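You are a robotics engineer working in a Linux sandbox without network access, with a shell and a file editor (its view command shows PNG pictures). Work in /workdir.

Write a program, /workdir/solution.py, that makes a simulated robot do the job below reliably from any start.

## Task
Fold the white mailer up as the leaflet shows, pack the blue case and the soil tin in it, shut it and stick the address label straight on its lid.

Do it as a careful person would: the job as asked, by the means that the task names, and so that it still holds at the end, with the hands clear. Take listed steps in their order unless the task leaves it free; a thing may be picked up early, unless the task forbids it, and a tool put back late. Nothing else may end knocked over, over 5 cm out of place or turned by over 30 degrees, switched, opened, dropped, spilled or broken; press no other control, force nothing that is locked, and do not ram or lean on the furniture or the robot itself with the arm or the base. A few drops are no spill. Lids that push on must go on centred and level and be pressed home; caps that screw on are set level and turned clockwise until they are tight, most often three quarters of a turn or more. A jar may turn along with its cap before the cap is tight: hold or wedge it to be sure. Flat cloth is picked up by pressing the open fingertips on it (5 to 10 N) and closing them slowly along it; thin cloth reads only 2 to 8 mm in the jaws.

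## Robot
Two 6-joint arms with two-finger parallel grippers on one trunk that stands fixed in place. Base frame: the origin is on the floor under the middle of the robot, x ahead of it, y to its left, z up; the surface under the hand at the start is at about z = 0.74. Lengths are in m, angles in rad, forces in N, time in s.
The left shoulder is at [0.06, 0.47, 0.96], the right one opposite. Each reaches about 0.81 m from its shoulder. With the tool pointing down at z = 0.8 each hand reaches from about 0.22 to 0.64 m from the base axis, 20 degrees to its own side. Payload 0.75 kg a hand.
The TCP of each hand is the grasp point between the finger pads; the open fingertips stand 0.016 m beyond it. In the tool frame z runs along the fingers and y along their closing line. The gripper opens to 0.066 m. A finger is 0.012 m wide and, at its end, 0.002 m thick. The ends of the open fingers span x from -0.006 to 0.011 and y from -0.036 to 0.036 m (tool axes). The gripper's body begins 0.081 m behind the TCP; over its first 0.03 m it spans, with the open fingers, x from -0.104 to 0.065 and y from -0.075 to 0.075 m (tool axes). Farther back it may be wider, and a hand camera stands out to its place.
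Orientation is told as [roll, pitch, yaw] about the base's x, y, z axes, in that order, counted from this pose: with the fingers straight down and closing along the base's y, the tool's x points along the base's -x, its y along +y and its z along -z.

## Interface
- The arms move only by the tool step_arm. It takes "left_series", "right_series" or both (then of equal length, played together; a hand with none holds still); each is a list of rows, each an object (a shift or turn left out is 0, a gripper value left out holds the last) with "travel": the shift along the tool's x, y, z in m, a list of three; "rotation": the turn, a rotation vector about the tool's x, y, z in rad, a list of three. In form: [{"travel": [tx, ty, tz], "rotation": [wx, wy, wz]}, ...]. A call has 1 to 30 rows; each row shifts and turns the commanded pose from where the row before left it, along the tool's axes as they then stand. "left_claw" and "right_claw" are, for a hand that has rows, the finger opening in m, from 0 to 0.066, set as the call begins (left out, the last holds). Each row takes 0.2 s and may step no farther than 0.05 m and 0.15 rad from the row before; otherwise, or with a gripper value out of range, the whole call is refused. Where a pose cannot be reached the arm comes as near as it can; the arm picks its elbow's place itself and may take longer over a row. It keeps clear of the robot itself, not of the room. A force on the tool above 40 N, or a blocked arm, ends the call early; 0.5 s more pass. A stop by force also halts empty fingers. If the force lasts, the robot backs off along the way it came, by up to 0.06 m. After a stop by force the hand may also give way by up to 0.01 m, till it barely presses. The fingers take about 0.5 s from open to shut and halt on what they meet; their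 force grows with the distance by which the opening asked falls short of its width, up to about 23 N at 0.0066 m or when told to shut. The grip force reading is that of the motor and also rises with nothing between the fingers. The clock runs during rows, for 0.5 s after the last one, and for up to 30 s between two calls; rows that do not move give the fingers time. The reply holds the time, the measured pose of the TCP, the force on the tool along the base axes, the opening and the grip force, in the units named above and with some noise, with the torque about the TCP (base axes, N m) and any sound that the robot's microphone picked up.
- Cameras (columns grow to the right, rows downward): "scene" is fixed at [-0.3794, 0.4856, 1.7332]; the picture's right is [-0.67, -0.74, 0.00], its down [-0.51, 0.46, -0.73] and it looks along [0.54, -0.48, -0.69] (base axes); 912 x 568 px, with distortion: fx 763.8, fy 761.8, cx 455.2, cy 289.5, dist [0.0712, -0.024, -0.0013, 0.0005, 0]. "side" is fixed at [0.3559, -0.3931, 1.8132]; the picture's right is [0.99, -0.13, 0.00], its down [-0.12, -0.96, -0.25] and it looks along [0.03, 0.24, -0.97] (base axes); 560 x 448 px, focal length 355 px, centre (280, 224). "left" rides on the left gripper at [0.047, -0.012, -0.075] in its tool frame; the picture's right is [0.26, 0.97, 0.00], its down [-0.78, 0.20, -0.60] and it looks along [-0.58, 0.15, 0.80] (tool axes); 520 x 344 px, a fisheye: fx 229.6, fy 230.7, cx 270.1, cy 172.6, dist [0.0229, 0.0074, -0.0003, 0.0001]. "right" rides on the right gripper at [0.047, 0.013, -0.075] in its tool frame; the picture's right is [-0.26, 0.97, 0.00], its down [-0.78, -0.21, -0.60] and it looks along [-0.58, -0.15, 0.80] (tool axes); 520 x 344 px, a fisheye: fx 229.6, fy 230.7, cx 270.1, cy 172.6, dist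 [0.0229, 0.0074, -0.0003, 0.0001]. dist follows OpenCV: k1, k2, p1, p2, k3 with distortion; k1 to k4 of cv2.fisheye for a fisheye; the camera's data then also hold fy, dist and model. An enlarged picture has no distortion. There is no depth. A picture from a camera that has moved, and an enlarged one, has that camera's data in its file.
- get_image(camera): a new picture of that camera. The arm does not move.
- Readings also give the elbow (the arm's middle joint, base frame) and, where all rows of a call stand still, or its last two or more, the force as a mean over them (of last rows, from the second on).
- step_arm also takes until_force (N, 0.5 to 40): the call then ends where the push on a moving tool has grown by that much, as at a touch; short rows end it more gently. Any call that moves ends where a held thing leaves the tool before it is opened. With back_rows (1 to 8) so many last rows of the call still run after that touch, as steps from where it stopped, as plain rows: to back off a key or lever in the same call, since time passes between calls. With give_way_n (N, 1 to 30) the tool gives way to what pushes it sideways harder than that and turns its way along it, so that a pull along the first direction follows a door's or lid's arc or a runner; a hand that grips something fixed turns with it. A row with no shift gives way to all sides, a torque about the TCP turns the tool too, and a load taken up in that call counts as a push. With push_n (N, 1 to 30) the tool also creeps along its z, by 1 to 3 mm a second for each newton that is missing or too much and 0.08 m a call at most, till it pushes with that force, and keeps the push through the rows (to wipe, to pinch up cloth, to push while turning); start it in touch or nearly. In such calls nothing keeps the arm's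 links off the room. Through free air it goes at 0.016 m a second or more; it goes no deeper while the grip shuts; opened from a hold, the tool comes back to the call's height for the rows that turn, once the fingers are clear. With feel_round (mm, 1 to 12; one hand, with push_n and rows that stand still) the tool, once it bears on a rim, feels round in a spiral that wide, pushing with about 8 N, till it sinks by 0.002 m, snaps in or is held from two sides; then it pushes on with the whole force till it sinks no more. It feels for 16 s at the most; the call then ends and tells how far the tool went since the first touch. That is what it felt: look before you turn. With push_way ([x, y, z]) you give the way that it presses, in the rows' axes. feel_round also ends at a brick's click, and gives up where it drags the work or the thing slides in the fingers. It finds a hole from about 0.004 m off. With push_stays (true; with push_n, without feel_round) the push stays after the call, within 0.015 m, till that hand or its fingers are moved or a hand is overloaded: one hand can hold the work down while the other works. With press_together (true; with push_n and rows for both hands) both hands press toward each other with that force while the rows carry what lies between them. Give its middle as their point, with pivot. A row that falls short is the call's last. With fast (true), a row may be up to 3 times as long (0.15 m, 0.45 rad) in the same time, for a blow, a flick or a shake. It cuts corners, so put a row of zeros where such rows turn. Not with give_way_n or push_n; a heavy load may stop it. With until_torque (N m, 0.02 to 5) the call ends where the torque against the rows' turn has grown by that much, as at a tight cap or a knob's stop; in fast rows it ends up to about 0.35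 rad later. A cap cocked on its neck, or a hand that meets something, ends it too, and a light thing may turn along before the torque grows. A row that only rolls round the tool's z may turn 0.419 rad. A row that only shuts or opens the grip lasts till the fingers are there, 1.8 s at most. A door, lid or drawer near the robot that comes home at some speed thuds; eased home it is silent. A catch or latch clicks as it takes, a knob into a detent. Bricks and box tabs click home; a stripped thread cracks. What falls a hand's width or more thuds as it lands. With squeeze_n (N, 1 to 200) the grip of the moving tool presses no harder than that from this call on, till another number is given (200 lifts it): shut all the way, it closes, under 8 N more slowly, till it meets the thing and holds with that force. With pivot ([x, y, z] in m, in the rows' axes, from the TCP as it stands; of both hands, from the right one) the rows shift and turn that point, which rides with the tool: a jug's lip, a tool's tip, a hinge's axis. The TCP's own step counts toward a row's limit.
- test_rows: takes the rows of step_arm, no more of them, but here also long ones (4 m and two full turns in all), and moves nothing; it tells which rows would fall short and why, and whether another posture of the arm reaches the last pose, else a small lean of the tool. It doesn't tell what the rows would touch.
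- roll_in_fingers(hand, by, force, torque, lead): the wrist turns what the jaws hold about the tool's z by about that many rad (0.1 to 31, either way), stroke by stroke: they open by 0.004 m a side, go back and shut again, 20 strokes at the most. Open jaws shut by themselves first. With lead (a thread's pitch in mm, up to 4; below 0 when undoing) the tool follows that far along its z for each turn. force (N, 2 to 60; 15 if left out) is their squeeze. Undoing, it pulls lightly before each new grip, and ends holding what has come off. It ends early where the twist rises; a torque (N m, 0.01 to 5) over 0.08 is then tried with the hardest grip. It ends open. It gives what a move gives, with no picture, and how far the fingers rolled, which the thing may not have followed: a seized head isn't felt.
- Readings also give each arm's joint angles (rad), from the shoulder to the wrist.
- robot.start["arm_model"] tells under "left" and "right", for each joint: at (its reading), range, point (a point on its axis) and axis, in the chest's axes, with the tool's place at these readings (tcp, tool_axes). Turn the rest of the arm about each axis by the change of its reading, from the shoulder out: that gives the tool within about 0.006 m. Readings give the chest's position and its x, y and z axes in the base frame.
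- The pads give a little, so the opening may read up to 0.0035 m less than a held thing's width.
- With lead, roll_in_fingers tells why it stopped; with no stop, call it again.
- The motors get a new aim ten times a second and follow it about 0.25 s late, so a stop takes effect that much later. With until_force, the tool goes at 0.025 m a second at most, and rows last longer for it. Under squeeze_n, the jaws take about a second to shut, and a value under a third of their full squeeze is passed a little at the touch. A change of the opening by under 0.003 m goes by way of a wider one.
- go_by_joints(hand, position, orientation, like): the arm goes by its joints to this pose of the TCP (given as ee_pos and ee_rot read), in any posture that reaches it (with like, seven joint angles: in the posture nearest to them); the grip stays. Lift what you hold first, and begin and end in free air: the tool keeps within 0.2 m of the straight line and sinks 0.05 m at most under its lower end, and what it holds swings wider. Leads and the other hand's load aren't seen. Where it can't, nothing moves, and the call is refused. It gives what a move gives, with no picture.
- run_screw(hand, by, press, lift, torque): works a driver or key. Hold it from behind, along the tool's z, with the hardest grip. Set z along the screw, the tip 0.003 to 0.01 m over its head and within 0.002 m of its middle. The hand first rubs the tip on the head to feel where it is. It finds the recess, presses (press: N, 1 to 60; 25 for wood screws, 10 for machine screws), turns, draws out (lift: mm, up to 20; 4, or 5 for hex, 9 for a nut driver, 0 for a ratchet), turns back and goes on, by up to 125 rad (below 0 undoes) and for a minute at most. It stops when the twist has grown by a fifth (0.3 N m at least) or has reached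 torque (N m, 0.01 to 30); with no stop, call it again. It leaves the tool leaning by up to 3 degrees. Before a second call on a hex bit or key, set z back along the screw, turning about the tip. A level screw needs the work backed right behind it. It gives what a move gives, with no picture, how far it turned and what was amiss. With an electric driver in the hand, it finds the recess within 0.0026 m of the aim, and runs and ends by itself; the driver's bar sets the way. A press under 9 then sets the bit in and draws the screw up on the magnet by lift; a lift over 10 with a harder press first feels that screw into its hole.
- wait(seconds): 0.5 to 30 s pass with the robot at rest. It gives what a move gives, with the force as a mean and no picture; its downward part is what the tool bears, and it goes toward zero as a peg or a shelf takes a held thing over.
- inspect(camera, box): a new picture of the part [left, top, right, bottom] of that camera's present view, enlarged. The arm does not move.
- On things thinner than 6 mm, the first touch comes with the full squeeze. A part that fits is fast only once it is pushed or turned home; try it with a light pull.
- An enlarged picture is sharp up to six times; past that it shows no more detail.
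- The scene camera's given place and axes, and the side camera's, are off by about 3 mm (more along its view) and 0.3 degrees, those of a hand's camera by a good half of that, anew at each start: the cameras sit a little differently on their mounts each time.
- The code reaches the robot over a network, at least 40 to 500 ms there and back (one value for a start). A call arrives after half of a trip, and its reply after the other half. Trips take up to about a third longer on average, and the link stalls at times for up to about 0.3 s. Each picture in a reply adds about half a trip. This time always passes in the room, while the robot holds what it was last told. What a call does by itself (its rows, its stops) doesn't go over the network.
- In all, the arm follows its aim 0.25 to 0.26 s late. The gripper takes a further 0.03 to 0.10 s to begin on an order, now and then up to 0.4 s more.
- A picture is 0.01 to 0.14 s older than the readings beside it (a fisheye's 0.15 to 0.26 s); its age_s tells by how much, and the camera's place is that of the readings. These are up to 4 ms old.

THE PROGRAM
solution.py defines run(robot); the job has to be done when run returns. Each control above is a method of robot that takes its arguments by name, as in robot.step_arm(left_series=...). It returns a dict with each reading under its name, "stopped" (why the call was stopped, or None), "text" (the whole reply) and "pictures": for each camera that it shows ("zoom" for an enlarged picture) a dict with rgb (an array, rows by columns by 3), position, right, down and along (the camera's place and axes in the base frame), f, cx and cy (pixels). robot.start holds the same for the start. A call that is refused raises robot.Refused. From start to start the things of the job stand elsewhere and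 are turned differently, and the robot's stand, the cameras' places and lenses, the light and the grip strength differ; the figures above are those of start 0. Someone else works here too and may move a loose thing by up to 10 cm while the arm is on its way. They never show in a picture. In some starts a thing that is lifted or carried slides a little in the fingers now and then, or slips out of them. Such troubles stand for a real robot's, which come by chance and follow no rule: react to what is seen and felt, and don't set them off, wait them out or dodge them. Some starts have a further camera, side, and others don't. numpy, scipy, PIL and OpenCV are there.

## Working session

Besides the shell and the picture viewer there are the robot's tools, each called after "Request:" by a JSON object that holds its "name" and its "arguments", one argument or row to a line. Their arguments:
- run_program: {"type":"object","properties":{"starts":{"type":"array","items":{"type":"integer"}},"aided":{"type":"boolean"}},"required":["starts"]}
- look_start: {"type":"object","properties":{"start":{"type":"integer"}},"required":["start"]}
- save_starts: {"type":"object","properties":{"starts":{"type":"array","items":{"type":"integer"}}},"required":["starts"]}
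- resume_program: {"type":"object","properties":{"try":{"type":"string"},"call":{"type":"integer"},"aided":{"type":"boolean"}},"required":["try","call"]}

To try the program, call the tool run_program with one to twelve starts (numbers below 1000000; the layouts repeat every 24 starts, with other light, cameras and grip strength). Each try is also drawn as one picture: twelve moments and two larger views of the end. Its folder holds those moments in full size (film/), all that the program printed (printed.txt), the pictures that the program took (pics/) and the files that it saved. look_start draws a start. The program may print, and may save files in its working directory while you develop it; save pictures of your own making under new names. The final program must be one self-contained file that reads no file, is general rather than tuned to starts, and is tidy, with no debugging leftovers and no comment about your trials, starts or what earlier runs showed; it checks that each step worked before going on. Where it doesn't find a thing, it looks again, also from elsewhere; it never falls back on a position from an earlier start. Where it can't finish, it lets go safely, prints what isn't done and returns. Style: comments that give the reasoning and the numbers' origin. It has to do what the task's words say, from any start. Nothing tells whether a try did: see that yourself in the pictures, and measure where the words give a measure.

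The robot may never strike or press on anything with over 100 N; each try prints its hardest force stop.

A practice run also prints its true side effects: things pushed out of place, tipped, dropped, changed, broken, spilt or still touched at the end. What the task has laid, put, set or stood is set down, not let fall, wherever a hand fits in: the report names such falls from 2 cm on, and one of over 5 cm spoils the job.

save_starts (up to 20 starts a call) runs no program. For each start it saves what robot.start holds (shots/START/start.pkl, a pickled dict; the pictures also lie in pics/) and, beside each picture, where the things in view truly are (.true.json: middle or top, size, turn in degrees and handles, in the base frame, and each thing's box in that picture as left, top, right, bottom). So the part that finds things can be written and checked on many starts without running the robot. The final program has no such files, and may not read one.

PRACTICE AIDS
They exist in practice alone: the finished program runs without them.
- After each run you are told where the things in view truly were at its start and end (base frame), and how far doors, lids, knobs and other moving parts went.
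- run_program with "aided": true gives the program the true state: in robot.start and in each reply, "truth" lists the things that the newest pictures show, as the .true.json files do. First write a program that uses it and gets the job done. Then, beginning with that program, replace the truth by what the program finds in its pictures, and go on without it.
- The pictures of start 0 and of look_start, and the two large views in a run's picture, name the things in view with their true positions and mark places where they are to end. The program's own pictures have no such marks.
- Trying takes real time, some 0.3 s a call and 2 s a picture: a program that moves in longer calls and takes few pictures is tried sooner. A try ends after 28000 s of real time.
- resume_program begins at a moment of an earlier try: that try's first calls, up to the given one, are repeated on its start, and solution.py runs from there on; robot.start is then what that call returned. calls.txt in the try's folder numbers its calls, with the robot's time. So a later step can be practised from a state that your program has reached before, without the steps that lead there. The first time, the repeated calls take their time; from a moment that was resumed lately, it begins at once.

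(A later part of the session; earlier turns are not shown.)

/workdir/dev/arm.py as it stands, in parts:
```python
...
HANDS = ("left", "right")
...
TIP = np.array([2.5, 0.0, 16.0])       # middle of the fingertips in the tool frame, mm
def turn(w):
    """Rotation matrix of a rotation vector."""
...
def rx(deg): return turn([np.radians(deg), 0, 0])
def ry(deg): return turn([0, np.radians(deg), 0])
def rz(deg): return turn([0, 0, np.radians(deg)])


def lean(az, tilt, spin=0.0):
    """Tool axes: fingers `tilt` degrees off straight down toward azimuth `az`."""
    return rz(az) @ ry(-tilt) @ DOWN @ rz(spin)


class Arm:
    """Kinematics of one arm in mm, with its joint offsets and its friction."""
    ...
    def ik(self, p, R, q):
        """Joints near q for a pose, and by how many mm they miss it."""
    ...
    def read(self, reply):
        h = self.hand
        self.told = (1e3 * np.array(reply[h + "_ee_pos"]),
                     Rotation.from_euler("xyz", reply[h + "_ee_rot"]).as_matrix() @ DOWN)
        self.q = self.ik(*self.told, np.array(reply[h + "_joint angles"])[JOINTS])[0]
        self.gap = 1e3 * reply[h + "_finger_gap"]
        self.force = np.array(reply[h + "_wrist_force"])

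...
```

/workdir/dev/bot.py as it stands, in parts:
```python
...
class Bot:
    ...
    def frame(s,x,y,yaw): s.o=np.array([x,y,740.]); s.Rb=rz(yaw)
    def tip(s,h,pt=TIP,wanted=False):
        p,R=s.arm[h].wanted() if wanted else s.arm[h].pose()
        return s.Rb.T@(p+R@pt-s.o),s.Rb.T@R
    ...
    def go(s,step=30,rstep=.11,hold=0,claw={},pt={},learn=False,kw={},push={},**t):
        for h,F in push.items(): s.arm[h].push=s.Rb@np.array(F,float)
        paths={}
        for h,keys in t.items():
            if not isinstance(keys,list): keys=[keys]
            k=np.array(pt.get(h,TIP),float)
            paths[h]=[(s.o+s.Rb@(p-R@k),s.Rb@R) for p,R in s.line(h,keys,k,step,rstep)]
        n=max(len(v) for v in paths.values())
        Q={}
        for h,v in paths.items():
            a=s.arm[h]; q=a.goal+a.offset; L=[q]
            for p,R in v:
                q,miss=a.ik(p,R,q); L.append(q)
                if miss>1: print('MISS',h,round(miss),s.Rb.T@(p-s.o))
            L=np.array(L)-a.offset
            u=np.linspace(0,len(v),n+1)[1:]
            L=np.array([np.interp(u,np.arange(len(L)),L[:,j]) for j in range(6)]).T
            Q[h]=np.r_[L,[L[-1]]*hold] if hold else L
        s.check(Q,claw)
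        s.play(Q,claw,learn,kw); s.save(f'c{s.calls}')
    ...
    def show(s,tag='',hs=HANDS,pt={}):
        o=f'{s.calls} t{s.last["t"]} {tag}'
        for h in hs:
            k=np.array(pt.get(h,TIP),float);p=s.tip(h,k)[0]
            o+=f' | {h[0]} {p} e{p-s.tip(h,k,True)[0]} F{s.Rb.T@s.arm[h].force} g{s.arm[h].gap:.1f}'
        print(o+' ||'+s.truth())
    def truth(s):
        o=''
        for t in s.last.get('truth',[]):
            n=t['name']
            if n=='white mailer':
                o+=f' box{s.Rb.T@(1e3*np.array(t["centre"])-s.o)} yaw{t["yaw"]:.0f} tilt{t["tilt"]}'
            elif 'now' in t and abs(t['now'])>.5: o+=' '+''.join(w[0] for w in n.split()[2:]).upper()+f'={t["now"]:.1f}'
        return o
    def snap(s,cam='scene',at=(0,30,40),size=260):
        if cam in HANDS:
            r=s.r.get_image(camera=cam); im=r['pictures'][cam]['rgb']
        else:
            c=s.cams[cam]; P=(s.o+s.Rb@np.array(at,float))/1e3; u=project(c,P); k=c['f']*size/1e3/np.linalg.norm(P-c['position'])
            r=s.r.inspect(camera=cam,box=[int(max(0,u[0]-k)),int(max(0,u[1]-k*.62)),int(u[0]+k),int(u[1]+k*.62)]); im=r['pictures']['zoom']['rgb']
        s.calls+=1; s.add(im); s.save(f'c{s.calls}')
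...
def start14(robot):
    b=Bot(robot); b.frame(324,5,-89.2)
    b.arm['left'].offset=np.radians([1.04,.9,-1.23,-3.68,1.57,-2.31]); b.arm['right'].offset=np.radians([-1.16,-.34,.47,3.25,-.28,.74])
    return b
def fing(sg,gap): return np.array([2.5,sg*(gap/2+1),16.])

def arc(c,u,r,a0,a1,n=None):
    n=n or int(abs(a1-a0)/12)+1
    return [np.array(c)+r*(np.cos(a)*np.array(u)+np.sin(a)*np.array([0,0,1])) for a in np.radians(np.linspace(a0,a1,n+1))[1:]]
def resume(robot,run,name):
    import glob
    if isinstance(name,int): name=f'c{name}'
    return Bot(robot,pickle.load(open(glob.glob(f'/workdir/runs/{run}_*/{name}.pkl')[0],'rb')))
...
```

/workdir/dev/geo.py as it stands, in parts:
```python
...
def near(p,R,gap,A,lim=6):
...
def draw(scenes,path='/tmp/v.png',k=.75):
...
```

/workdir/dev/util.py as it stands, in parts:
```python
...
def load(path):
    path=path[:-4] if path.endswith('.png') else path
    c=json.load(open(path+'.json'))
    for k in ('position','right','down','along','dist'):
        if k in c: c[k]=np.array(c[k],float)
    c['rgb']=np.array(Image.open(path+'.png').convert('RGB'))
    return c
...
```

Request:
{"name": "resume_program", "arguments": {
  "try": "018_start14",
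  "call": 5,
  "aided": true
}}

```text
start 14: the program ran to its end; ended at 53 s after 13 calls; force stops 0; side effects: post box left side is still touched; post box left inner is still touched; picture: runs/020_start14/film.png
truly, at the start (base frame, m): white mailer middle [0.324, 0.005, 0.741], turned -89.0 degrees; blue case middle [0.468, -0.297, 0.757], turned 19.0 degrees; white mailer inside top [0.328, 0.005, 0.743], turned -89.0 degrees; soil tin middle [0.494, -0.37, 0.757], turned 19.0 degrees; address label middle [0.312, 0.359, 0.815], turned -76.0 degrees; white mailer left outer wall middle [0.322, 0.127, 0.741], turned to -0.0 degrees (shut 90.0, open 0.0); white mailer left back ear middle [0.409, 0.122, 0.741], turned to 0.0 degrees (shut 90.0, open 0.0); white mailer back wall middle [0.412, 0.006, 0.741], turned to -0.0 degrees (shut 90.0, open 0.0); white mailer left wall top middle [0.322, 0.16, 0.741], turned to 0.0 degrees (shut 90.0, open 0.0); white mailer left front ear middle [0.235, 0.12, 0.741], turned to -0.0 degrees (shut 90.0, open 0.0); white mailer front wall middle [0.236, 0.003, 0.741], turned to 0.0 degrees (shut 90.0, open 0.0); white mailer left inner wall middle [0.321, 0.191, 0.741], turned to 0.0 degrees (shut 90.0, open 0.0); white mailer left lid wing middle [0.498, 0.111, 0.741], turned to 0.0 degrees (shut 90.0, open 0.0); white mailer lid middle [0.498, 0.007, 0.741], turned to -0.0 degrees (shut 90.0, open 0.0); white mailer right outer wall middle [0.325, -0.118, 0.741], turned to -0.0 degrees (shut 90.0, open 0.0); white mailer right back ear middle [0.412, -0.11, 0.741], turned to 0.0 degrees (shut 90.0, open 0.0)
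truly, at the end (base frame, m): white mailer middle [0.325, 0.004, 0.742], turned -89.0 degrees; blue case middle [0.468, -0.297, 0.757], turned 19.0 degrees; white mailer inside top [0.329, 0.004, 0.743], turned -89.0 degrees; soil tin middle [0.494, -0.37, 0.757], turned 19.0 degrees; address label middle [0.312, 0.359, 0.815], turned -76.0 degrees; white mailer left wall top middle [0.322, 0.159, 0.741], turned to -0.2 degrees (shut 90.0, open 0.0); white mailer left outer wall middle [0.323, 0.127, 0.741], turned to -0.1 degrees (shut 90.0, open 0.0); white mailer left inner wall middle [0.322, 0.191, 0.741], turned to 0.3 degrees (shut 90.0, open 0.0); white mailer left back ear middle [0.41, 0.122, 0.742], turned to 0.0 degrees (shut 90.0, open 0.0); white mailer back wall middle [0.413, 0.006, 0.742], turned to 0.0 degrees (shut 90.0, open 0.0); white mailer right back ear middle [0.413, -0.11, 0.742], turned to 1.8 degrees (shut 90.0, open 0.0); white mailer left front ear middle [0.236, 0.119, 0.742], turned to -0.0 degrees (shut 90.0, open 0.0); white mailer right lid wing middle [0.502, -0.096, 0.742], turned to 0.0 degrees (shut 90.0, open 0.0); white mailer lid middle [0.499, 0.007, 0.742], turned to -0.0 degrees (shut 90.0, open 0.0); white mailer right outer wall middle [0.327, -0.118, 0.742], turned to 0.0 degrees (shut 90.0, open 0.0); white mailer right wall top middle [0.327, -0.151, 0.742], turned to -0.0 degrees (shut 90.0, open 0.0)
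truly, parts that move: white mailer left outer wall turns from 90 (shut) to 0 (open) degrees: -0 at the start, -0.1 to -0 on the way, -0.1 at the end; white mailer left back ear turns from 90 (shut) to 0 (open) degrees: 0 at the start, 0 to 0 on the way, 0 at the end; white mailer back wall turns from 90 (shut) to 0 (open) degrees: -0 at the start, -0 to -0 on the way, 0 at the end; white mailer left wall top turns from 90 (shut) to 0 (open) degrees: 0 at the start, -0.2 to 0 on the way, -0.2 at the end; white mailer left front ear turns from 90 (shut) to 0 (open) degrees: -0 at the start, -0 to -0 on the way, -0 at the end; white mailer front wall turns from 90 (shut) to 0 (open) degrees: 0 at the start, 0 to 0 on the way, 0 at the end; white mailer left inner wall turns from 90 (shut) to 0 (open) degrees: 0 at the start, 0 to 0.3 on the way, 0.3 at the end; white mailer left lid wing turns from 90 (shut) to 0 (open) degrees: 0 at the start, 0 to 0 on the way, 0 at the end
8 t13.8 22 | r [144.5  81.8  16.3] e[ 1.6 -3.2 -6.2] F[ 4.2 -0.7 -2. ] g66.0 || box[0. 0. 2.] yaw-89 tilt0 RBE=16.0
9 t16.1 tilted | r [132.7  84.9  20.7] e[-6.3 -0.1  3.7] F[-0.4  0.1  1.7] g66.0 || box[0. 1. 2.] yaw-89 tilt0 RBE=2.2
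10 t17.0 in | r [125.4  87.6  13.9] e[ 0.4  2.6 -0.1] F[ 1.5 -0.9  1.3] g66.0 || box[0. 1. 2.] yaw-89 tilt0 RBE=2.2
11 t20.5 150 | r [54.9 86.5 23.1] e[ 2.8  1.5 -0.9] F[ 3.4 -3.7  1.1] g66.0 || box[1. 1. 2.] yaw-89 tilt0 RBE=2.2
12 t22.9 back | r [120.6  86.5  29.9] e[ 0.7  1.5 -6.1] F[-4.1  3.1 -0.7] g66.0 || box[1. 1. 2.] yaw-89 tilt0 RBE=2.2
13 t26.9 to 45 | r [122.6  86.1  27. ] e[-0.2  1.1 -6.3] F[-3.1  3.1 -1.1] g66.0 || box[1. 1. 2.] yaw-89 tilt0 RBE=2.2
14 t28.5 back | r [85.  85.4 45. ] e[ 1.8  0.4 -0.8] F[ 2.9 -2.7  0.4] g66.0 || box[1. 1. 2.] yaw-89 tilt0 RBE=2.2
15 t31.0 flat | r [134.4  86.4   4. ] e[-1.6  1.4  1. ] F[-0.4  0.3  2.9] g66.0 || box[1. 1. 2.] yaw-89 tilt0
16 t33.4 back | r [84.8 85.4 45.5] e[ 1.6  0.4 -0.3] F[ 3.1 -2.8  0.8] g66.0 || box[1. 1. 2.] yaw-89 tilt0 RBE=1.7
17 t35.8 flat | r [134.4  85.2   4.2] e[-1.6  0.2  1.2] F[-0.  -0.1  3.7] g66.0 || box[1. 1. 2.] yaw-89 tilt0
18 t53.3 back | r [84.4 85.2 44.8] e[ 1.3  0.2 -1. ] F[ 2.9 -1.8  0.7] g66.0 || box[1. 1. 2.] yaw-89 tilt0 RBE=1.8
```

```bash
cd /workdir; cat > solution.py <<'E'
from sys import path; path.insert(0,'/workdir/dev')
from bot import *
def run(robot):
    b=resume(robot,'018','s1'); R=['right']
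    c=(91,85,1.5);u=(1,0,0)
    R0=lean(180,-1.5,90)
    sg=1 if lean(180,10,90)[2,1]<0 else -1
    lo={'right':fing(sg,66)}; hi={'right':fing(-sg,66)}
    b.go(right=[((84,82,25),R0),(84,82,8)],claw={'right':66},pt=hi,step=8,push={'right':(0,0,0)})
    b.go(right=(84,82,3.8),pt=hi,step=2,push={'right':(0,0,-8)},hold=1); b.show('down',R,hi); b.show('down',R,lo)
    lo={'right':fing(sg,58)}; hi={'right':fing(-sg,58)}
    b.go(right=(85,82,3.8),pt=hi,step=1,claw={'right':54},hold=3); b.show('shut',R,hi); b.show('shut',R,lo)
    for a in(15,30,42):
        b.go(right=((85,82,3.8),ry(-a)@R0),pt=hi,rstep=.08); b.show(str(a),R,hi)
    b.snap(at=(110,85,10),size=100)
    b.go(right=(85,82,10),pt=hi,claw={'right':66},push={'right':(0,0,0)},hold=2); b.show('open',R,hi)
    RR=lean(180,10,90);lo={'right':fing(sg,66)}; hi={'right':fing(-sg,66)}; pt=lo
    b.go(right=[((155,85,30),RR),(152,85,3)],pt=lo); b.show('down',R,lo)
    b.go(right=arc(c,u,50,0,45),pt=pt,step=8); b.show('45',R,lo)
    b.go(right=arc(c,u,45,45,150),pt=pt,step=12); b.show('150',R,pt)
    b.go(right=arc(c,u,45,150,50),pt=pt,step=12); b.show('back',R,pt)
    b.go(right=[(140,85,75),(70,85,75),(70,85,45)]+arc(c,u,45,100,45),pt=pt,step=15); b.show('to 45',R,pt)
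    b.go(right=arc(c,u,45,45,100),pt=pt,step=15); b.show('back',R,pt)
    b.go(right=arc(c,u,45,100,10)+[(136,85,3)],pt=pt,step=15); b.show('flat',R,pt)
    b.go(right=arc(c,u,45,10,100),pt=pt,step=15); b.show('back',R,pt)
    b.go(right=arc(c,u,45,100,10)+[(136,85,3)],pt=pt,step=15); b.show('flat',R,pt); time.sleep(15)
    b.go(right=arc(c,u,45,10,100),pt=pt,step=15); b.show('back',R,pt)
E
```

```text
(no output)
```

Request:
{"name": "resume_program", "arguments": {
  "try": "018_start14",
  "call": 5,
  "aided": true
}}

```text
start 14: the program ran to its end; ended at 19 s after 6 calls; force stops 0; side effects: post box left side is still touched; post box left inner is still touched; picture: runs/021_start14/film.png
truly, at the start (base frame, m): white mailer middle [0.324, 0.005, 0.741], turned -89.0 degrees; blue case middle [0.468, -0.297, 0.757], turned 19.0 degrees; white mailer inside top [0.328, 0.005, 0.743], turned -89.0 degrees; soil tin middle [0.494, -0.37, 0.757], turned 19.0 degrees; address label middle [0.312, 0.359, 0.815], turned -76.0 degrees; white mailer left outer wall middle [0.322, 0.127, 0.741], turned to -0.0 degrees (shut 90.0, open 0.0); white mailer left back ear middle [0.409, 0.122, 0.741], turned to 0.0 degrees (shut 90.0, open 0.0); white mailer back wall middle [0.412, 0.006, 0.741], turned to -0.0 degrees (shut 90.0, open 0.0); white mailer left wall top middle [0.322, 0.16, 0.741], turned to 0.0 degrees (shut 90.0, open 0.0); white mailer left front ear middle [0.235, 0.12, 0.741], turned to -0.0 degrees (shut 90.0, open 0.0); white mailer front wall middle [0.236, 0.003, 0.741], turned to 0.0 degrees (shut 90.0, open 0.0); white mailer left inner wall middle [0.321, 0.191, 0.741], turned to 0.0 degrees (shut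 90.0, open 0.0); white mailer left lid wing middle [0.498, 0.111, 0.741], turned to 0.0 degrees (shut 90.0, open 0.0); white mailer lid middle [0.498, 0.007, 0.741], turned to -0.0 degrees (shut 90.0, open 0.0); white mailer right outer wall middle [0.325, -0.118, 0.741], turned to -0.0 degrees (shut 90.0, open 0.0); white mailer right back ear middle [0.412, -0.11, 0.741], turned to 0.0 degrees (shut 90.0, open 0.0)
truly, at the end (base frame, m): white mailer middle [0.324, 0.005, 0.742], turned -89.0 degrees; blue case middle [0.468, -0.297, 0.757], turned 19.0 degrees; white mailer inside top [0.328, 0.005, 0.743], turned -89.0 degrees; soil tin middle [0.494, -0.37, 0.757], turned 19.0 degrees; address label middle [0.312, 0.359, 0.815], turned -76.0 degrees; white mailer left wall top middle [0.322, 0.159, 0.741], turned to -0.1 degrees (shut 90.0, open 0.0); white mailer left outer wall middle [0.322, 0.127, 0.741], turned to -0.1 degrees (shut 90.0, open 0.0); white mailer left inner wall middle [0.321, 0.191, 0.741], turned to 0.3 degrees (shut 90.0, open 0.0); white mailer right back ear middle [0.412, -0.11, 0.742], turned to 0.1 degrees (shut 90.0, open 0.0); white mailer left back ear middle [0.409, 0.122, 0.742], turned to 0.0 degrees (shut 90.0, open 0.0); white mailer right outer wall middle [0.325, -0.118, 0.742], turned to 0.0 degrees (shut 90.0, open 0.0); white mailer right lid wing middle [0.501, -0.096, 0.742], turned to 0.0 degrees (shut 90.0, open 0.0); white mailer back wall middle [0.412, 0.006, 0.741], turned to 0.0 degrees (shut 90.0, open 0.0); white mailer left front ear middle [0.235, 0.119, 0.742], turned to 0.0 degrees (shut 90.0, open 0.0); white mailer right wall top middle [0.326, -0.15, 0.742], turned to -0.0 degrees (shut 90.0, open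 0.0); white mailer right inner wall middle [0.326, -0.182, 0.742], turned to -0.0 degrees (shut 90.0, open 0.0)
truly, parts that move: white mailer left outer wall turns from 90 (shut) to 0 (open) degrees: -0 at the start, -0.1 to -0 on the way, -0.1 at the end; white mailer left back ear turns from 90 (shut) to 0 (open) degrees: 0 at the start, 0 to 0 on the way, 0 at the end; white mailer back wall turns from 90 (shut) to 0 (open) degrees: -0 at the start, -0 to -0 on the way, 0 at the end; white mailer left wall top turns from 90 (shut) to 0 (open) degrees: 0 at the start, -0.1 to 0 on the way, -0.1 at the end; white mailer left front ear turns from 90 (shut) to 0 (open) degrees: -0 at the start, -0 to -0 on the way, 0 at the end; white mailer front wall turns from 90 (shut) to 0 (open) degrees: 0 at the start, 0 to 0 on the way, 0 at the end; white mailer left inner wall turns from 90 (shut) to 0 (open) degrees: 0 at the start, 0 to 0.3 on the way, 0.3 at the end; white mailer left lid wing turns from 90 (shut) to 0 (open) degrees: 0 at the start, 0 to 0 on the way, 0 at the end
7 t13.0 down | r [85.2 80.3  3.7] e[ 1.2 -1.7 -0.1] F[ 8.3 -7.2 17.2] g64.7 || box[0. 0. 2.] yaw-89 tilt0
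7 t13.0 down | r [153.2  80.2   5.4] e[ 1.2 -1.8 -0.1] F[ 8.3 -7.2 17.2] g64.7 || box[0. 0. 2.] yaw-89 tilt0
8 t15.2 shut | r [84.5 80.5  3.6] e[-0.5 -1.5 -0.2] F[ 3.8 -2.8 13.2] g53.6 || box[0. 0. 2.] yaw-89 tilt0
8 t15.2 shut | r [144.5  80.7   5.6] e[-0.5 -1.3  0.2] F[ 3.8 -2.8 13.2] g53.6 || box[0. 0. 2.] yaw-89 tilt0
9 t16.6 15 | r [84.  80.6  3.2] e[-1.  -1.4 -0.6] F[ 4.2 -1.9 12.2] g53.0 || box[0. 0. 2.] yaw-89 tilt0
10 t18.1 30 | r [83.5 81.7  2.7] e[-1.5 -0.3 -1.1] F[ 2.2 -0.1 10.8] g53.0 || box[0. 0. 2.] yaw-89 tilt0
MISS right 48 [100.1  84.5  34.2]
MISS right 166 [98.  84.5 35.2]
MISS right 167 [95.7 84.5 36.1]
   >> right hand out of reach, approached as far as the arm can: row 1 (row 1: joint 2 at its end (1 is at the shoulder); short by 0.013 m and 0.017 rad)
11 t19.0 short | l [-149.7   18.5    4.4] e[ 0.4 -1.5  0.6] F[-5.3 -7.3 21.5] g60.1 | r [98.3 85.9 54.5] e[   1.4   -5.7 -123.5] F[ 5.4 -4.   1.8] g53.8 || box[0. 0. 2.] yaw-89 tilt0
```

```bash
cd /workdir; sed -i "s/if miss>1: print('MISS',h,round(miss),s.Rb.T@(p-s.o))/if miss>1: print('MISS',h,round(miss),s.Rb.T@(p-s.o)); raise SystemExit/" dev/bot.py; sed -i 's/R0=lean(180,-1.5,90)/R0=lean(180,2,90)/; s/for a in(15,30,42)/for a in(15,30)/; s/^    b.snap(at=(110,85,10),size=100)//' solution.py
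```

```text
(no output)
```

Request:
{"name": "resume_program", "arguments": {
  "try": "018_start14",
  "call": 5,
  "aided": true
}}

```text
start 14: the program ran to its end; ended at 60 s after 16 calls; force stops 0; side effects: post box left side is still touched; post box left inner is still touched; picture: runs/022_start14/film.png
truly, at the start (base frame, m): white mailer middle [0.324, 0.005, 0.741], turned -89.0 degrees; blue case middle [0.468, -0.297, 0.757], turned 19.0 degrees; white mailer inside top [0.328, 0.005, 0.743], turned -89.0 degrees; soil tin middle [0.494, -0.37, 0.757], turned 19.0 degrees; address label middle [0.312, 0.359, 0.815], turned -76.0 degrees; white mailer left outer wall middle [0.322, 0.127, 0.741], turned to -0.0 degrees (shut 90.0, open 0.0); white mailer left back ear middle [0.409, 0.122, 0.741], turned to 0.0 degrees (shut 90.0, open 0.0); white mailer back wall middle [0.412, 0.006, 0.741], turned to -0.0 degrees (shut 90.0, open 0.0); white mailer left wall top middle [0.322, 0.16, 0.741], turned to 0.0 degrees (shut 90.0, open 0.0); white mailer left front ear middle [0.235, 0.12, 0.741], turned to -0.0 degrees (shut 90.0, open 0.0); white mailer front wall middle [0.236, 0.003, 0.741], turned to 0.0 degrees (shut 90.0, open 0.0); white mailer left inner wall middle [0.321, 0.191, 0.741], turned to 0.0 degrees (shut 90.0, open 0.0); white mailer left lid wing middle [0.498, 0.111, 0.741], turned to 0.0 degrees (shut 90.0, open 0.0); white mailer lid middle [0.498, 0.007, 0.741], turned to -0.0 degrees (shut 90.0, open 0.0); white mailer right outer wall middle [0.325, -0.118, 0.741], turned to -0.0 degrees (shut 90.0, open 0.0); white mailer right back ear middle [0.412, -0.11, 0.741], turned to 0.0 degrees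 (shut 90.0, open 0.0)
truly, at the end (base frame, m): white mailer middle [0.324, 0.004, 0.742], turned -89.0 degrees; blue case middle [0.468, -0.297, 0.757], turned 19.0 degrees; white mailer inside top [0.328, 0.004, 0.743], turned -89.0 degrees; soil tin middle [0.494, -0.37, 0.757], turned 19.0 degrees; address label middle [0.312, 0.359, 0.815], turned -76.0 degrees; white mailer left wall top middle [0.322, 0.159, 0.741], turned to -0.3 degrees (shut 90.0, open 0.0); white mailer left outer wall middle [0.323, 0.127, 0.742], turned to -0.1 degrees (shut 90.0, open 0.0); white mailer left inner wall middle [0.322, 0.191, 0.741], turned to 0.5 degrees (shut 90.0, open 0.0); white mailer left back ear middle [0.409, 0.121, 0.742], turned to 0.0 degrees (shut 90.0, open 0.0); white mailer right back ear middle [0.412, -0.109, 0.751], turned to 22.1 degrees (shut 90.0, open 0.0); white mailer back wall middle [0.412, 0.005, 0.742], turned to 0.0 degrees (shut 90.0, open 0.0); white mailer left front ear middle [0.236, 0.119, 0.742], turned to -0.0 degrees (shut 90.0, open 0.0); white mailer lid middle [0.499, 0.007, 0.742], turned to 0.0 degrees (shut 90.0, open 0.0); white mailer right lid wing middle [0.501, -0.097, 0.742], turned to 0.1 degrees (shut 90.0, open 0.0); white mailer right outer wall middle [0.326, -0.118, 0.742], turned to 0.0 degrees (shut 90.0, open 0.0); white mailer right wall top middle [0.326, -0.151, 0.742], turned to -0.0 degrees (shut 90.0, open 0.0)
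truly, parts that move: white mailer left outer wall turns from 90 (shut) to 0 (open) degrees: -0 at the start, -0.1 to -0 on the way, -0.1 at the end; white mailer left back ear turns from 90 (shut) to 0 (open) degrees: 0 at the start, 0 to 0 on the way, 0 at the end; white mailer back wall turns from 90 (shut) to 0 (open) degrees: -0 at the start, -0 to -0 on the way, 0 at the end; white mailer left wall top turns from 90 (shut) to 0 (open) degrees: 0 at the start, -0.3 to 0 on the way, -0.3 at the end; white mailer left front ear turns from 90 (shut) to 0 (open) degrees: -0 at the start, -0 to -0 on the way, -0 at the end; white mailer front wall turns from 90 (shut) to 0 (open) degrees: 0 at the start, 0 to 0 on the way, 0 at the end; white mailer left inner wall turns from 90 (shut) to 0 (open) degrees: 0 at the start, 0 to 0.5 on the way, 0.5 at the end; white mailer left lid wing turns from 90 (shut) to 0 (open) degrees: 0 at the start, 0 to 0 on the way, 0 at the end
7 t13.0 down | r [84.3 79.1  3.7] e[ 0.3 -2.9 -0.1] F[ 6.6 -6.4 16.2] g65.0 || box[0. 0. 2.] yaw-89 tilt0
7 t13.0 down | r [152.2  78.9   1.5] e[ 0.3 -3.1  0. ] F[ 6.6 -6.4 16.2] g65.0 || box[0. 0. 2.] yaw-89 tilt0
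8 t15.3 shut | r [86.3 79.6  3.6] e[ 1.3 -2.4 -0.2] F[ 5.2 -5.  14.3] g57.7 || box[0. 0. 2.] yaw-89 tilt0 RBE=0.7
8 t15.3 shut | r [146.3  79.6   2. ] e[ 1.3 -2.4  0.3] F[ 5.2 -5.  14.3] g57.7 || box[0. 0. 2.] yaw-89 tilt0 RBE=0.7
9 t16.9 15 | r [86.3 80.   3.4] e[ 1.3 -2.  -0.4] F[ 5.8 -4.8 13.2] g56.2 || box[0. 0. 2.] yaw-89 tilt0 RBE=16.6
10 t18.5 30 | r [85.3 80.9  3.4] e[ 0.3 -1.1 -0.4] F[ 5.  -2.9 12.9] g55.4 || box[0. 0. 2.] yaw-89 tilt0 RBE=31.8
11 t19.8 open | r [86.7 83.7  7.3] e[ 1.7  1.7 -2.7] F[ 1.8 -0.9  0. ] g66.0 || box[0. 0. 2.] yaw-89 tilt0 RBE=9.9
12 t22.1 down | r [150.1  88.1   5.4] e[-1.9  3.1  2.4] F[ 2.  -1.4  1.2] g66.0 || box[0. 0. 2.] yaw-89 tilt0 RBE=9.9
13 t24.3 45 | r [135.9  87.3  30.4] e[ 9.6  2.3 -6.4] F[ 3.5 -0.  -0.7] g66.0 || box[ 1. -0.  2.] yaw-89 tilt0 RBE=36.7
14 t26.8 150 | r [54.9 86.9 22.5] e[ 2.8  1.9 -1.5] F[ 5.4 -3.4  1.7] g66.0 || box[ 1. -0.  2.] yaw-89 tilt0 RBE=152.5
15 t29.3 back | r [120.7  85.7  30.3] e[ 0.8  0.7 -5.7] F[-2.9  2.9 -1. ] g66.0 || box[ 1. -0.  2.] yaw-89 tilt0 RBE=78.0
16 t33.2 to 45 | r [123.3  84.4  28.2] e[ 0.5 -0.6 -5.1] F[-3.3  2.7 -1.6] g65.8 || box[ 1. -0.  2.] yaw-89 tilt0 RBE=35.4
17 t34.9 back | r [85.  84.7 44.8] e[ 1.8 -0.3 -1. ] F[ 3.5 -2.5  0.6] g66.0 || box[ 1. -0.  2.] yaw-89 tilt0 RBE=59.6
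18 t37.3 flat | r [133.   87.    3.9] e[-3.   2.   0.9] F[-0.2 -0.4  1.8] g66.0 || box[ 1. -0.  2.] yaw-89 tilt0
19 t39.8 back | r [85.  84.6 45. ] e[ 1.8 -0.4 -0.8] F[ 2.8 -2.1  0.2] g66.0 || box[ 1. -0.  2.] yaw-89 tilt0 RBE=28.0
20 t42.3 flat | r [134.3  85.9   4.4] e[-1.7  0.9  1.4] F[-0.5  0.1  1.6] g66.0 || box[ 1. -0.  2.] yaw-89 tilt0
21 t59.7 back | r [84.7 84.6 45.2] e[ 1.5 -0.4 -0.6] F[ 3.5 -3.   0.6] g66.0 || box[ 1. -0.  2.] yaw-89 tilt0 RBE=22.1
```

```bash
cd /workdir
python3 - <<'E'
s=open('/workdir/dev/bot.py').read()
s=s.replace("    def tip(s,h","""    def reframe(s):
        T={t['name']:t for t in s.last['truth']};m=T['white mailer'];P=[(0,0)];W=[m['centre'][:2]]
        for n,p in(('left outer wall',(-93,0)),('right outer wall',(93,0)),('front wall',(0,-59)),('back wall',(0,59))):
            if 'white mailer '+n in T: P.append(p);W.append(T['white mailer '+n]['pivot'][:2])
        P=np.array(P)@[1,1j];W=np.array(W)@[1e3,1e3j]
        e=((W-W.mean())*np.conj(P-P.mean())).sum()+4000*np.exp(1j*np.radians(m['yaw']));e/=abs(e);o=W.mean()-e*P.mean()
        s.frame(o.real,o.imag,np.degrees(np.angle(e)));print(f'frame {o.real:.1f} {o.imag:.1f} {np.degrees(np.angle(e)):.1f}')
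    def tip(s,h""")
s+='''
def tool(z,y,big=None):
    """tool axes from finger direction z and (about) closing line y; big: side the big mount should be on"""
    z=np.array(z,float);z/=np.linalg.norm(z);y=np.array(y,float);y=y-z*(y@z);y/=np.linalg.norm(y);x=np.cross(y,z)
    if big is not None and x@big>0: x,y=-x,-y
    return np.c_[x,y,z]
def dirv(az,tilt): return lean(az,tilt)[:,2]
def tipof(R,toward,gap): return fing(1 if R[:,1]@np.array(toward,float)>0 else -1,gap)
'''
open('/workdir/dev/bot.py','w').write(s)
E
cat > /tmp/p.py <<'E'
import sys; sys.path.insert(0,'/workdir/dev')
from bot import *
st=pickle.load(open('/workdir/shots/14/start.pkl','rb'));A={h:Arm(st,h) for h in HANDS}
print(np.degrees(A['right'].range).T)
Rb=rz(-90);o=np.array([355,0,740.])
def chk(tag,h,p,R,pt,gap,ang):
    P=np.array(p)-R@pt;q,m=A[h].ik(o+Rb@P,Rb@R,A[h].q)
    print(tag,'miss',round(m),np.degrees(q).round(),geo.near(P,R,gap,ang));return P,R,gap
S=[]
for a in(0,30,55):
    R=rx(a)@tool(dirv(-90,2),(0,1,0),big=(-1,0,0));chk(f'pinch{a}','right',(107,51.5,3),R,tipof(R,(0,-1,0),60),60,{'BW':a})
def wall(th,r,off=0): return np.array([0,59+r*np.cos(np.radians(th))+off*np.sin(np.radians(th)),1.5+r*np.sin(np.radians(th))-off*np.cos(np.radians(th))])
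for th,beta,out in((20,15,30),(45,25,15),(70,30,5),(100,35,0)):
    n=rx(th)@[0,0,1];up=rx(th)@[0,1,0];b_,o_=np.radians([beta,out])
    R=tool(-(np.cos(o_)*(np.cos(b_)*np.array([1,0,0])+np.sin(b_)*up)+np.sin(o_)*n),n,big=up)
    x=chk(f'scoop{th}','right',wall(th,48,3)+[75,0,0],R,tipof(R,-n,66),66,{'BW':th})
    if th in(20,100):S.append(({'BW':th},[x]))
for th,az,tl in((50,195,68),(70,195,65),(90,190,60),(120,180,50),(160,170,35)):
    R=lean(az,tl);x=chk(f'push{th}','right',wall(th,48,4)+[72,0,0],R,TIP,0,{'BW':th})
    R2=lean(15,45);y=chk('  hold','left',(-65,-40,3),R2,TIP,66,{'BW':th})
    if th in(50,120):S.append(({'BW':th},[x,y]))
geo.draw(S)
E
python3 /tmp/p.py
```

```text
[[-175. -104.    2. -175. -105. -175.]
 [ 175.   70.  178.  175.  126.  175.]]
pinch0 miss 0 [ 44.  51.  69.   2.  62. -47.] fp-ROW -0@0, fm-RBE -1@-0
pinch30 miss 0 [ 53.  40.  94. -40.  36.  -6.] fp-floor 6@4, fp-ROW -0@-0, fm-RBE 1@0
pinch55 miss 0 [ 62.  42. 104. -87.  45.  45.] fp-floor 3@16, fp-ROW -1@0, fm-RBE 4@-0
scoop20 miss 0 [ 30.  47.  91.  84.  48. -61.] fm-BW -1@4, fm-L -0@8, fm-RBE -1@40, fm-RLW -1@40
scoop45 miss 0 [ 29.  45.  96.  87.  55. -91.] fm-BW -1@12, fm-L -1@12, fm-RBE -1@12, fm-RLW -1@16
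scoop70 miss 0 [  31.   41.  103.   90.   52. -117.] fm-BW 0@16, fm-L 0@16, fm-RBE 0@44, fm-RLW 0@84
scoop100 miss 0 [  37.   35.  116.  111.   40. -159.] rail-RLW 2, fm-BW 0@-0, fm-L 1@8, fm-RBE 1@12, fm-RLW 2@16
push50 miss 0 [  25.   56.   81.   82.   67. -134.] rail-RLW 5, fp-BW -1@0, fp-L 1@16, fp-RBE -1@32, fp-RLW 3@24, fm-BW -1@0, fm-L 0@16, fm-RBE 4@20, fm-RLW -1@64
  hold miss 0 [  50.   35.  122.  136.   25. -157.] fp-table -1, fp-floor -1@4, fp-LOW 3@12, fm-table -1, fm-FW -1@4
push70 miss 0 [  26.   51.   86.   80.   64. -133.] fp-BW -1@0, fp-L -1@12, fp-RBE -1@20, fp-RLW -1@32, fm-BW 0@4, fm-L -0@20, fm-RLW -0@64
  hold miss 0 [  50.   35.  122.  136.   25. -157.] fp-table -1, fp-floor -1@4, fp-LOW 3@12, fm-table -1, fm-FW -1@4
push90 miss 0 [  29.   45.   95.   83.   56. -133.] fp-BW -1@4, fp-L -0@8, fp-RBE 0@12, fp-RLW 2@16, fm-BW 2@-0, fm-L 3@4, fm-RLW 6@16
  hold miss 0 [  50.   35.  122.  136.   25. -157.] fp-table -1, fp-floor -1@4, fp-LOW 3@12, fm-table -1, fm-FW -1@4
push120 miss 0 [  35.   37.  106.   87.   39. -128.] rail-RLW -1, fp-BW -1@0, fp-L -0@12, fp-RBE 2@16, fp-RLW -1@32, fm-BW 0@0, fm-RBE 4@12
  hold miss 0 [  50.   35.  122.  136.   25. -157.] rail-LLW 3, plate-LLW 0, mount-L 1, mount-TF -1, mount-LLW -0, fp-table -1, fp-floor -1@4, fp-LLW 1@88, fp-LOW 3@12, fm-table -1, fm-FW -1@4
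push160 miss 0 [ 44.  34. 108.  67.  21. -97.] fp-BW -1@-0, fp-L 2@8, fp-RBE 6@12, fp-RLW 4@12, fm-BW -1@0
  hold miss 0 [  50.   35.  122.  136.   25. -157.] rail-LLW 3, fp-table -1, fp-floor -1@4, fp-BW 3@24, fp-L -1@16, fp-LBE 4@36, fp-LLW -1@32, fp-LOW 3@12, fm-table -1, fm-FW -1@4, fm-L -0@56, fm-TF -0@56, fm-LLW -1@68
```

View /tmp/v.png

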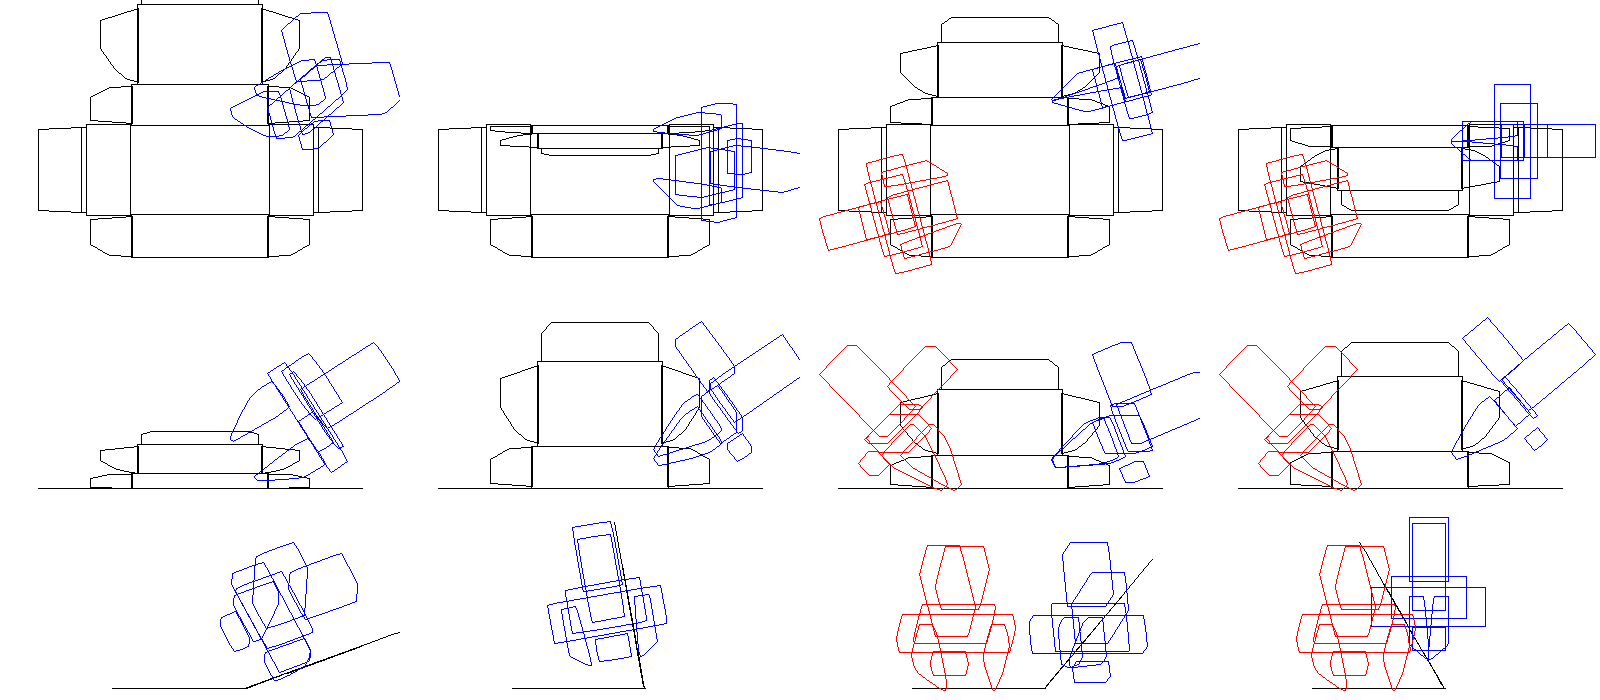

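```bash
cd /workdir; cat > solution.py <<'E'
from sys import path; path.insert(0,'/workdir/dev')
from bot import *
X,Y,Z=np.eye(3)
def pinch(b,h,at,out,ang,big,leanalong=0,release=True,shut=54):
    """at: point on the edge; out: outward direction"""
    out=np.array(out,float);ax=np.cross(out,Z);H=[h]
    R0=turn(-ax*np.radians(2))@turn(out*np.radians(leanalong))@tool(-Z,out,big)
    hi={h:tipof(R0,-out,66)};p=np.array(at,float)-out*62.5+3.8*Z
    b.go(**{h:[(p+40*Z,R0)]},claw={h:66},pt=hi,push={h:(0,0,0)})
    b.go(**{h:p+4*Z},pt=hi,step=12);b.show('over',H,hi)
    b.go(**{h:p},pt=hi,step=2,push={h:(0,0,-8)},hold=1); b.show('down',H,hi)
    hi={h:tipof(R0,-out,56)};p=p+out
    b.go(**{h:p},pt=hi,step=1,claw={h:shut},hold=3); b.show('shut',H,hi)
    R1=turn(ax*np.radians(ang))@R0
    b.go(**{h:(p,R1)},pt=hi,rstep=.1); b.show('up',H,hi)
    if release: unpinch(b,h)
def unpinch(b,h):
    p,R=b.tip(h,TIP,True)
    b.go(**{h:[p+3*Z,p+3*Z,p+3*Z-40*R[:,2]+10*Z]},claw={h:66},push={h:(0,0,0)},step=15); b.show('off',[h])
def run(robot):
    b=start14(robot)
    R=tool(dirv(45,15),(1,-1,0),(1,1,0))
    b.go(right=((200,0,150),tool(-Z,X,Y)),left=[((-20,0,60),R)],step=45)
    b.go(left=[(-20,0,10),(-20,0,4.5)],step=12,push={'left':(0,0,-6)})
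    b.go(left=(-20,32,4.5),step=8,push={'left':(0,3,-6)}); b.show('dragged',['left'])
    b.go(left=[(-20,32,40),(-120,0,120)],push={'left':(0,0,0)}); b.reframe()
    pinch(b,'right',(55,-117.3,0),-Y,32,-X); b.reframe()
    b.go(right=((130,0,100),tool(-Z,X,Y)))
    pinch(b,'right',(216,0,0),X,32,Y); b.reframe()
    b.go(right=((220,40,130),lean(180,45)))
    pinch(b,'left',(-216,0,0),-X,32,Y); b.reframe()
    pinch(b,'left',(-107,114.5,0),Y,50,X,release=False)
    b.snap(size=200)
E
```

```text
(no output)
```

Request:
{"name": "run_program", "arguments": {
  "starts": [14],
  "aided": true
}}

```text
start 14: the program ran to its end; ended at 60 s after 30 calls; force stops 0; side effects: post box left side is still touched; picture: runs/023_start14/film.png
truly, at the start (base frame, m): white mailer middle [0.324, 0.005, 0.741], turned -89.0 degrees; blue case middle [0.468, -0.297, 0.757], turned 19.0 degrees; white mailer inside top [0.328, 0.005, 0.743], turned -89.0 degrees; soil tin middle [0.494, -0.37, 0.757], turned 19.0 degrees; address label middle [0.312, 0.359, 0.815], turned -76.0 degrees; white mailer left outer wall middle [0.322, 0.127, 0.741], turned to -0.0 degrees (shut 90.0, open 0.0); white mailer left back ear middle [0.409, 0.122, 0.741], turned to 0.0 degrees (shut 90.0, open 0.0); white mailer back wall middle [0.412, 0.006, 0.741], turned to -0.0 degrees (shut 90.0, open 0.0); white mailer left wall top middle [0.322, 0.16, 0.741], turned to 0.0 degrees (shut 90.0, open 0.0); white mailer left front ear middle [0.235, 0.12, 0.741], turned to -0.0 degrees (shut 90.0, open 0.0); white mailer front wall middle [0.236, 0.003, 0.741], turned to 0.0 degrees (shut 90.0, open 0.0); white mailer left inner wall middle [0.321, 0.191,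 0.741], turned to 0.0 degrees (shut 90.0, open 0.0); white mailer left lid wing middle [0.498, 0.111, 0.741], turned to 0.0 degrees (shut 90.0, open 0.0); white mailer lid middle [0.498, 0.007, 0.741], turned to -0.0 degrees (shut 90.0, open 0.0); white mailer right outer wall middle [0.325, -0.118, 0.741], turned to -0.0 degrees (shut 90.0, open 0.0); white mailer right back ear middle [0.412, -0.11, 0.741], turned to 0.0 degrees (shut 90.0, open 0.0)
truly, at the end (base frame, m): white mailer middle [0.363, -0.002, 0.742], turned -87.0 degrees; blue case middle [0.468, -0.297, 0.757], turned 19.0 degrees; white mailer inside top [0.367, -0.002, 0.743], turned -87.0 degrees; soil tin middle [0.494, -0.37, 0.757], turned 19.0 degrees; address label middle [0.312, 0.359, 0.815], turned -76.0 degrees; white mailer left back ear middle [0.443, 0.118, 0.742], turned to 0.1 degrees (shut 90.0, open 0.0); white mailer left outer wall middle [0.356, 0.12, 0.741], turned to -0.0 degrees (shut 90.0, open 0.0); white mailer left wall top middle [0.354, 0.152, 0.742], turned to 0.4 degrees (shut 90.0, open 0.0); white mailer left inner wall middle [0.352, 0.184, 0.742], turned to 0.0 degrees (shut 90.0, open 0.0); white mailer back wall middle [0.451, 0.003, 0.742], turned to 0.1 degrees (shut 90.0, open 0.0); white mailer left lid wing middle [0.532, 0.111, 0.742], turned to 0.1 degrees (shut 90.0, open 0.0); white mailer right inner wall middle [0.373, -0.188, 0.745], turned to 7.3 degrees (shut 90.0, open 0.0); white mailer left front ear middle [0.27, 0.109, 0.746], turned to -0.0 degrees (shut 90.0, open 0.0); white mailer lid middle [0.537, 0.008, 0.742], turned to -0.1 degrees (shut 90.0, open 0.0); white mailer right wall top middle [0.371, -0.157, 0.742], turned to 0.0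 degrees (shut 90.0, open 0.0); white mailer right outer wall middle [0.37, -0.125, 0.742], turned to 0.0 degrees (shut 90.0, open 0.0)
truly, parts that move: white mailer left outer wall turns from 90 (shut) to 0 (open) degrees: -0 at the start, -0.1 to 0.3 on the way, -0 at the end; white mailer left back ear turns from 90 (shut) to 0 (open) degrees: 0 at the start, 0 to 1.2 on the way, 0.1 at the end; white mailer back wall turns from 90 (shut) to 0 (open) degrees: -0 at the start, -0 to 1 on the way, 0.1 at the end; white mailer left wall top turns from 90 (shut) to 0 (open) degrees: 0 at the start, 0 to 0.4 on the way, 0.4 at the end; white mailer left front ear turns from 90 (shut) to 0 (open) degrees: -0 at the start, -0 to -0 on the way, -0 at the end; white mailer front wall turns from 90 (shut) to 0 (open) degrees: 0 at the start, 0 to 31.8 on the way, 9.5 at the end; white mailer left inner wall turns from 90 (shut) to 0 (open) degrees: 0 at the start, -0.1 to 0.4 on the way, 0 at the end; white mailer left lid wing turns from 90 (shut) to 0 (open) degrees: 0 at the start, 0 to 0.1 on the way, 0.1 at the end
3 t5.3 dragged | l [-17.5  29.9   4.9] e[ 2.5 -2.1  0.4] F[-2.2 -5.6  9.5] g66.0 || box[ 9.4 26.9  1. ] yaw-89 tilt0
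frame 351.7 -3.0 -89.1
6 t12.6 over | r [ 57.3 -54.    6.4] e[ 2.3  0.8 -1.4] F[0.1 0.5 1.3] g66.0 || box[-0.   0.3  1. ] yaw-89 tilt0
7 t13.9 down | r [ 56.4 -53.6   3.9] e[1.4 1.2 0.1] F[ 8.7 -5.7 19.4] g65.3 || box[-1.   0.3  1. ] yaw-89 tilt0
8 t16.1 shut | r [ 55.9 -56.8   3.8] e[ 0.9 -1.   0. ] F[ 5.8 -5.1 16.6] g58.2 || box[-1.   0.3  2. ] yaw-89 tilt0
9 t17.9 up | r [ 53.9 -56.6   4.4] e[-1.1 -0.8  0.6] F[ 3.1 -4.5 15.5] g56.2 || box[-2.   0.3  1. ] yaw-89 tilt0 FW=31.8
10 t19.8 off | r [ 57.6 -58.7  61. ] e[ 2.6  2.2 -5. ] F[ 0.8 -0.4 -1.2] g66.0 || box[-0.9  4.3  2. ] yaw-88 tilt0 FW=9.5
frame 356.0 -2.0 -88.1
13 t25.9 over | r [154.2  -0.3   6.6] e[ 0.7 -0.3 -1.2] F[0.3 0.1 0.2] g66.0 || box[0. 0. 2.] yaw-88 tilt0 FW=9.5
14 t27.2 down | r [154.3  -1.1   4. ] e[ 0.8 -1.1  0.2] F[ 1.6 -2.1 18.6] g65.5 || box[0. 0. 2.] yaw-88 tilt0 FW=9.5
15 t29.4 shut | r [157.6  -0.5   3.7] e[ 3.1 -0.5 -0.1] F[ 7.8 -5.6 17.1] g57.2 || box[ 1. -0.  1.] yaw-88 tilt0 RIW=1.0
16 t31.4 up | r [155.7   0.7   4.3] e[1.2 0.7 0.5] F[ 6.4 -3.  15.1] g56.2 || box[0.1 2.  2. ] yaw-89 tilt0 RIW=27.6 RWT=6.1
17 t33.2 off | r [159.4   0.5  62.9] e[-0.2  0.5 -3. ] F[ 0.1 -0.1 -1.8] g66.0 || box[-2.9  3.1  2. ] yaw-89 tilt0 RIW=7.3 FW=9.5
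frame 359.0 1.0 -88.8
20 t41.2 over | l [-152.4   -0.3    8.4] e[ 1.1 -0.3  0.6] F[0.2 0.2 1. ] g66.0 || box[0. 0. 2.] yaw-89 tilt0 RIW=7.3
21 t42.5 down | l [-153.9   -1.5    2.6] e[-0.4 -1.5 -1.2] F[-6.1 -6.3 14.4] g65.3 || box[0. 0. 2.] yaw-89 tilt0 RIW=7.3
22 t44.7 shut | l [-157.    -0.8    2.7] e[-2.5 -0.8 -1.1] F[-5.7 -3.6 11. ] g56.7 || box[0.1 1.  2. ] yaw-89 tilt0 RIW=7.3
23 t46.6 up | l [-154.7   -0.6    2.1] e[-0.2 -0.6 -1.7] F[-3.  -3.   9.6] g53.3 || box[1.1 3.  2. ] yaw-88 tilt0 RIW=7.3
24 t48.4 off | l [-159.3    0.4   64.6] e[ 0.4  0.4 -1.4] F[ 0.3 -0.  -1.2] g66.0 || box[3.1 3.9 2. ] yaw-88 tilt0 RIW=7.3 FW=9.5
frame 363.0 -2.0 -88.1
26 t53.5 over | l [-105.6   52.6    8.1] e[1.4 0.6 0.3] F[0.3 1.  1.3] g66.0 || box[0. 0. 2.] yaw-88 tilt0 RIW=7.3
27 t54.8 down | l [-107.7   50.3    2.1] e[-0.7 -1.7 -1.7] F[-0.2 -1.2 15.1] g65.8 || box[0. 0. 2.] yaw-88 tilt0 RIW=7.3
28 t56.9 shut | l [-107.5   55.2    2.5] e[-0.5  2.2 -1.3] F[3.9 5.3 7.2] g55.9 || box[ 1. -0.  2.] yaw-88 tilt0 LBE=1.2 BW=1.0 RIW=7.3
29 t59.4 up | l [-106.7   51.2    2.2] e[ 0.3 -1.8 -1.6] F[3.2 3.  9.8] g52.5 || box[0. 0. 2.] yaw-87 tilt0 RIW=7.3
```

```bash
cd /workdir; cat > solution.py <<'E'
from sys import path; path.insert(0,'/workdir/dev')
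from bot import *
X,Y,Z=np.eye(3)
def both(b,h,out,tag):
    g=b.arm[h].gap;R=b.tip(h)[1]
    print(b.calls,tag,'in',b.tip(h,tipof(R,-out,g))[0],'edge',b.tip(h,tipof(R,out,g))[0],'g',round(g,1),'F',b.arm[h].force[2],b.truth())
def run(robot):
    b=resume(robot,'023',20);h='left';out=-X;ax=np.cross(out,Z);p=np.array([-216,0,0])-out*62.5+3.8*Z
    both(b,h,out,'over')
    for t,F in((7,4),(7,10),(-2,4),(-2,10),(2,8),(3,8),(4,8)):
        R0=turn(-ax*np.radians(t))@tool(-Z,out,Y);hi={h:tipof(R0,-out,66)}
        z=max(3,68*np.sin(np.radians(t)))*Z-3.8*Z
        b.go(left=(p+z+4*Z,R0),pt=hi,push={h:(0,0,0)})
        b.go(left=p+z,pt=hi,step=2,push={h:(0,0,-F)},hold=1);both(b,h,out,f'{t} {F}')
    R0=turn(-ax*np.radians(3))@tool(-Z,out,Y);p=p-1.2*Z
    b.go(left=(p+4*Z,R0),pt=hi,push={h:(0,0,0)})
    b.go(left=p,pt=hi,step=2,push={h:(0,0,-8)},hold=1);both(b,h,out,'down')
    hi={h:tipof(R0,-out,56)};p=p+out
    b.go(left=p,pt=hi,step=1,claw={h:54},hold=3);both(b,h,out,'shut')
    for a in(3,8,30):
        b.go(left=(p,turn(ax*np.radians(a))@R0),pt=hi,rstep=.1);both(b,h,out,a)
E
```

```text
(no output)
```

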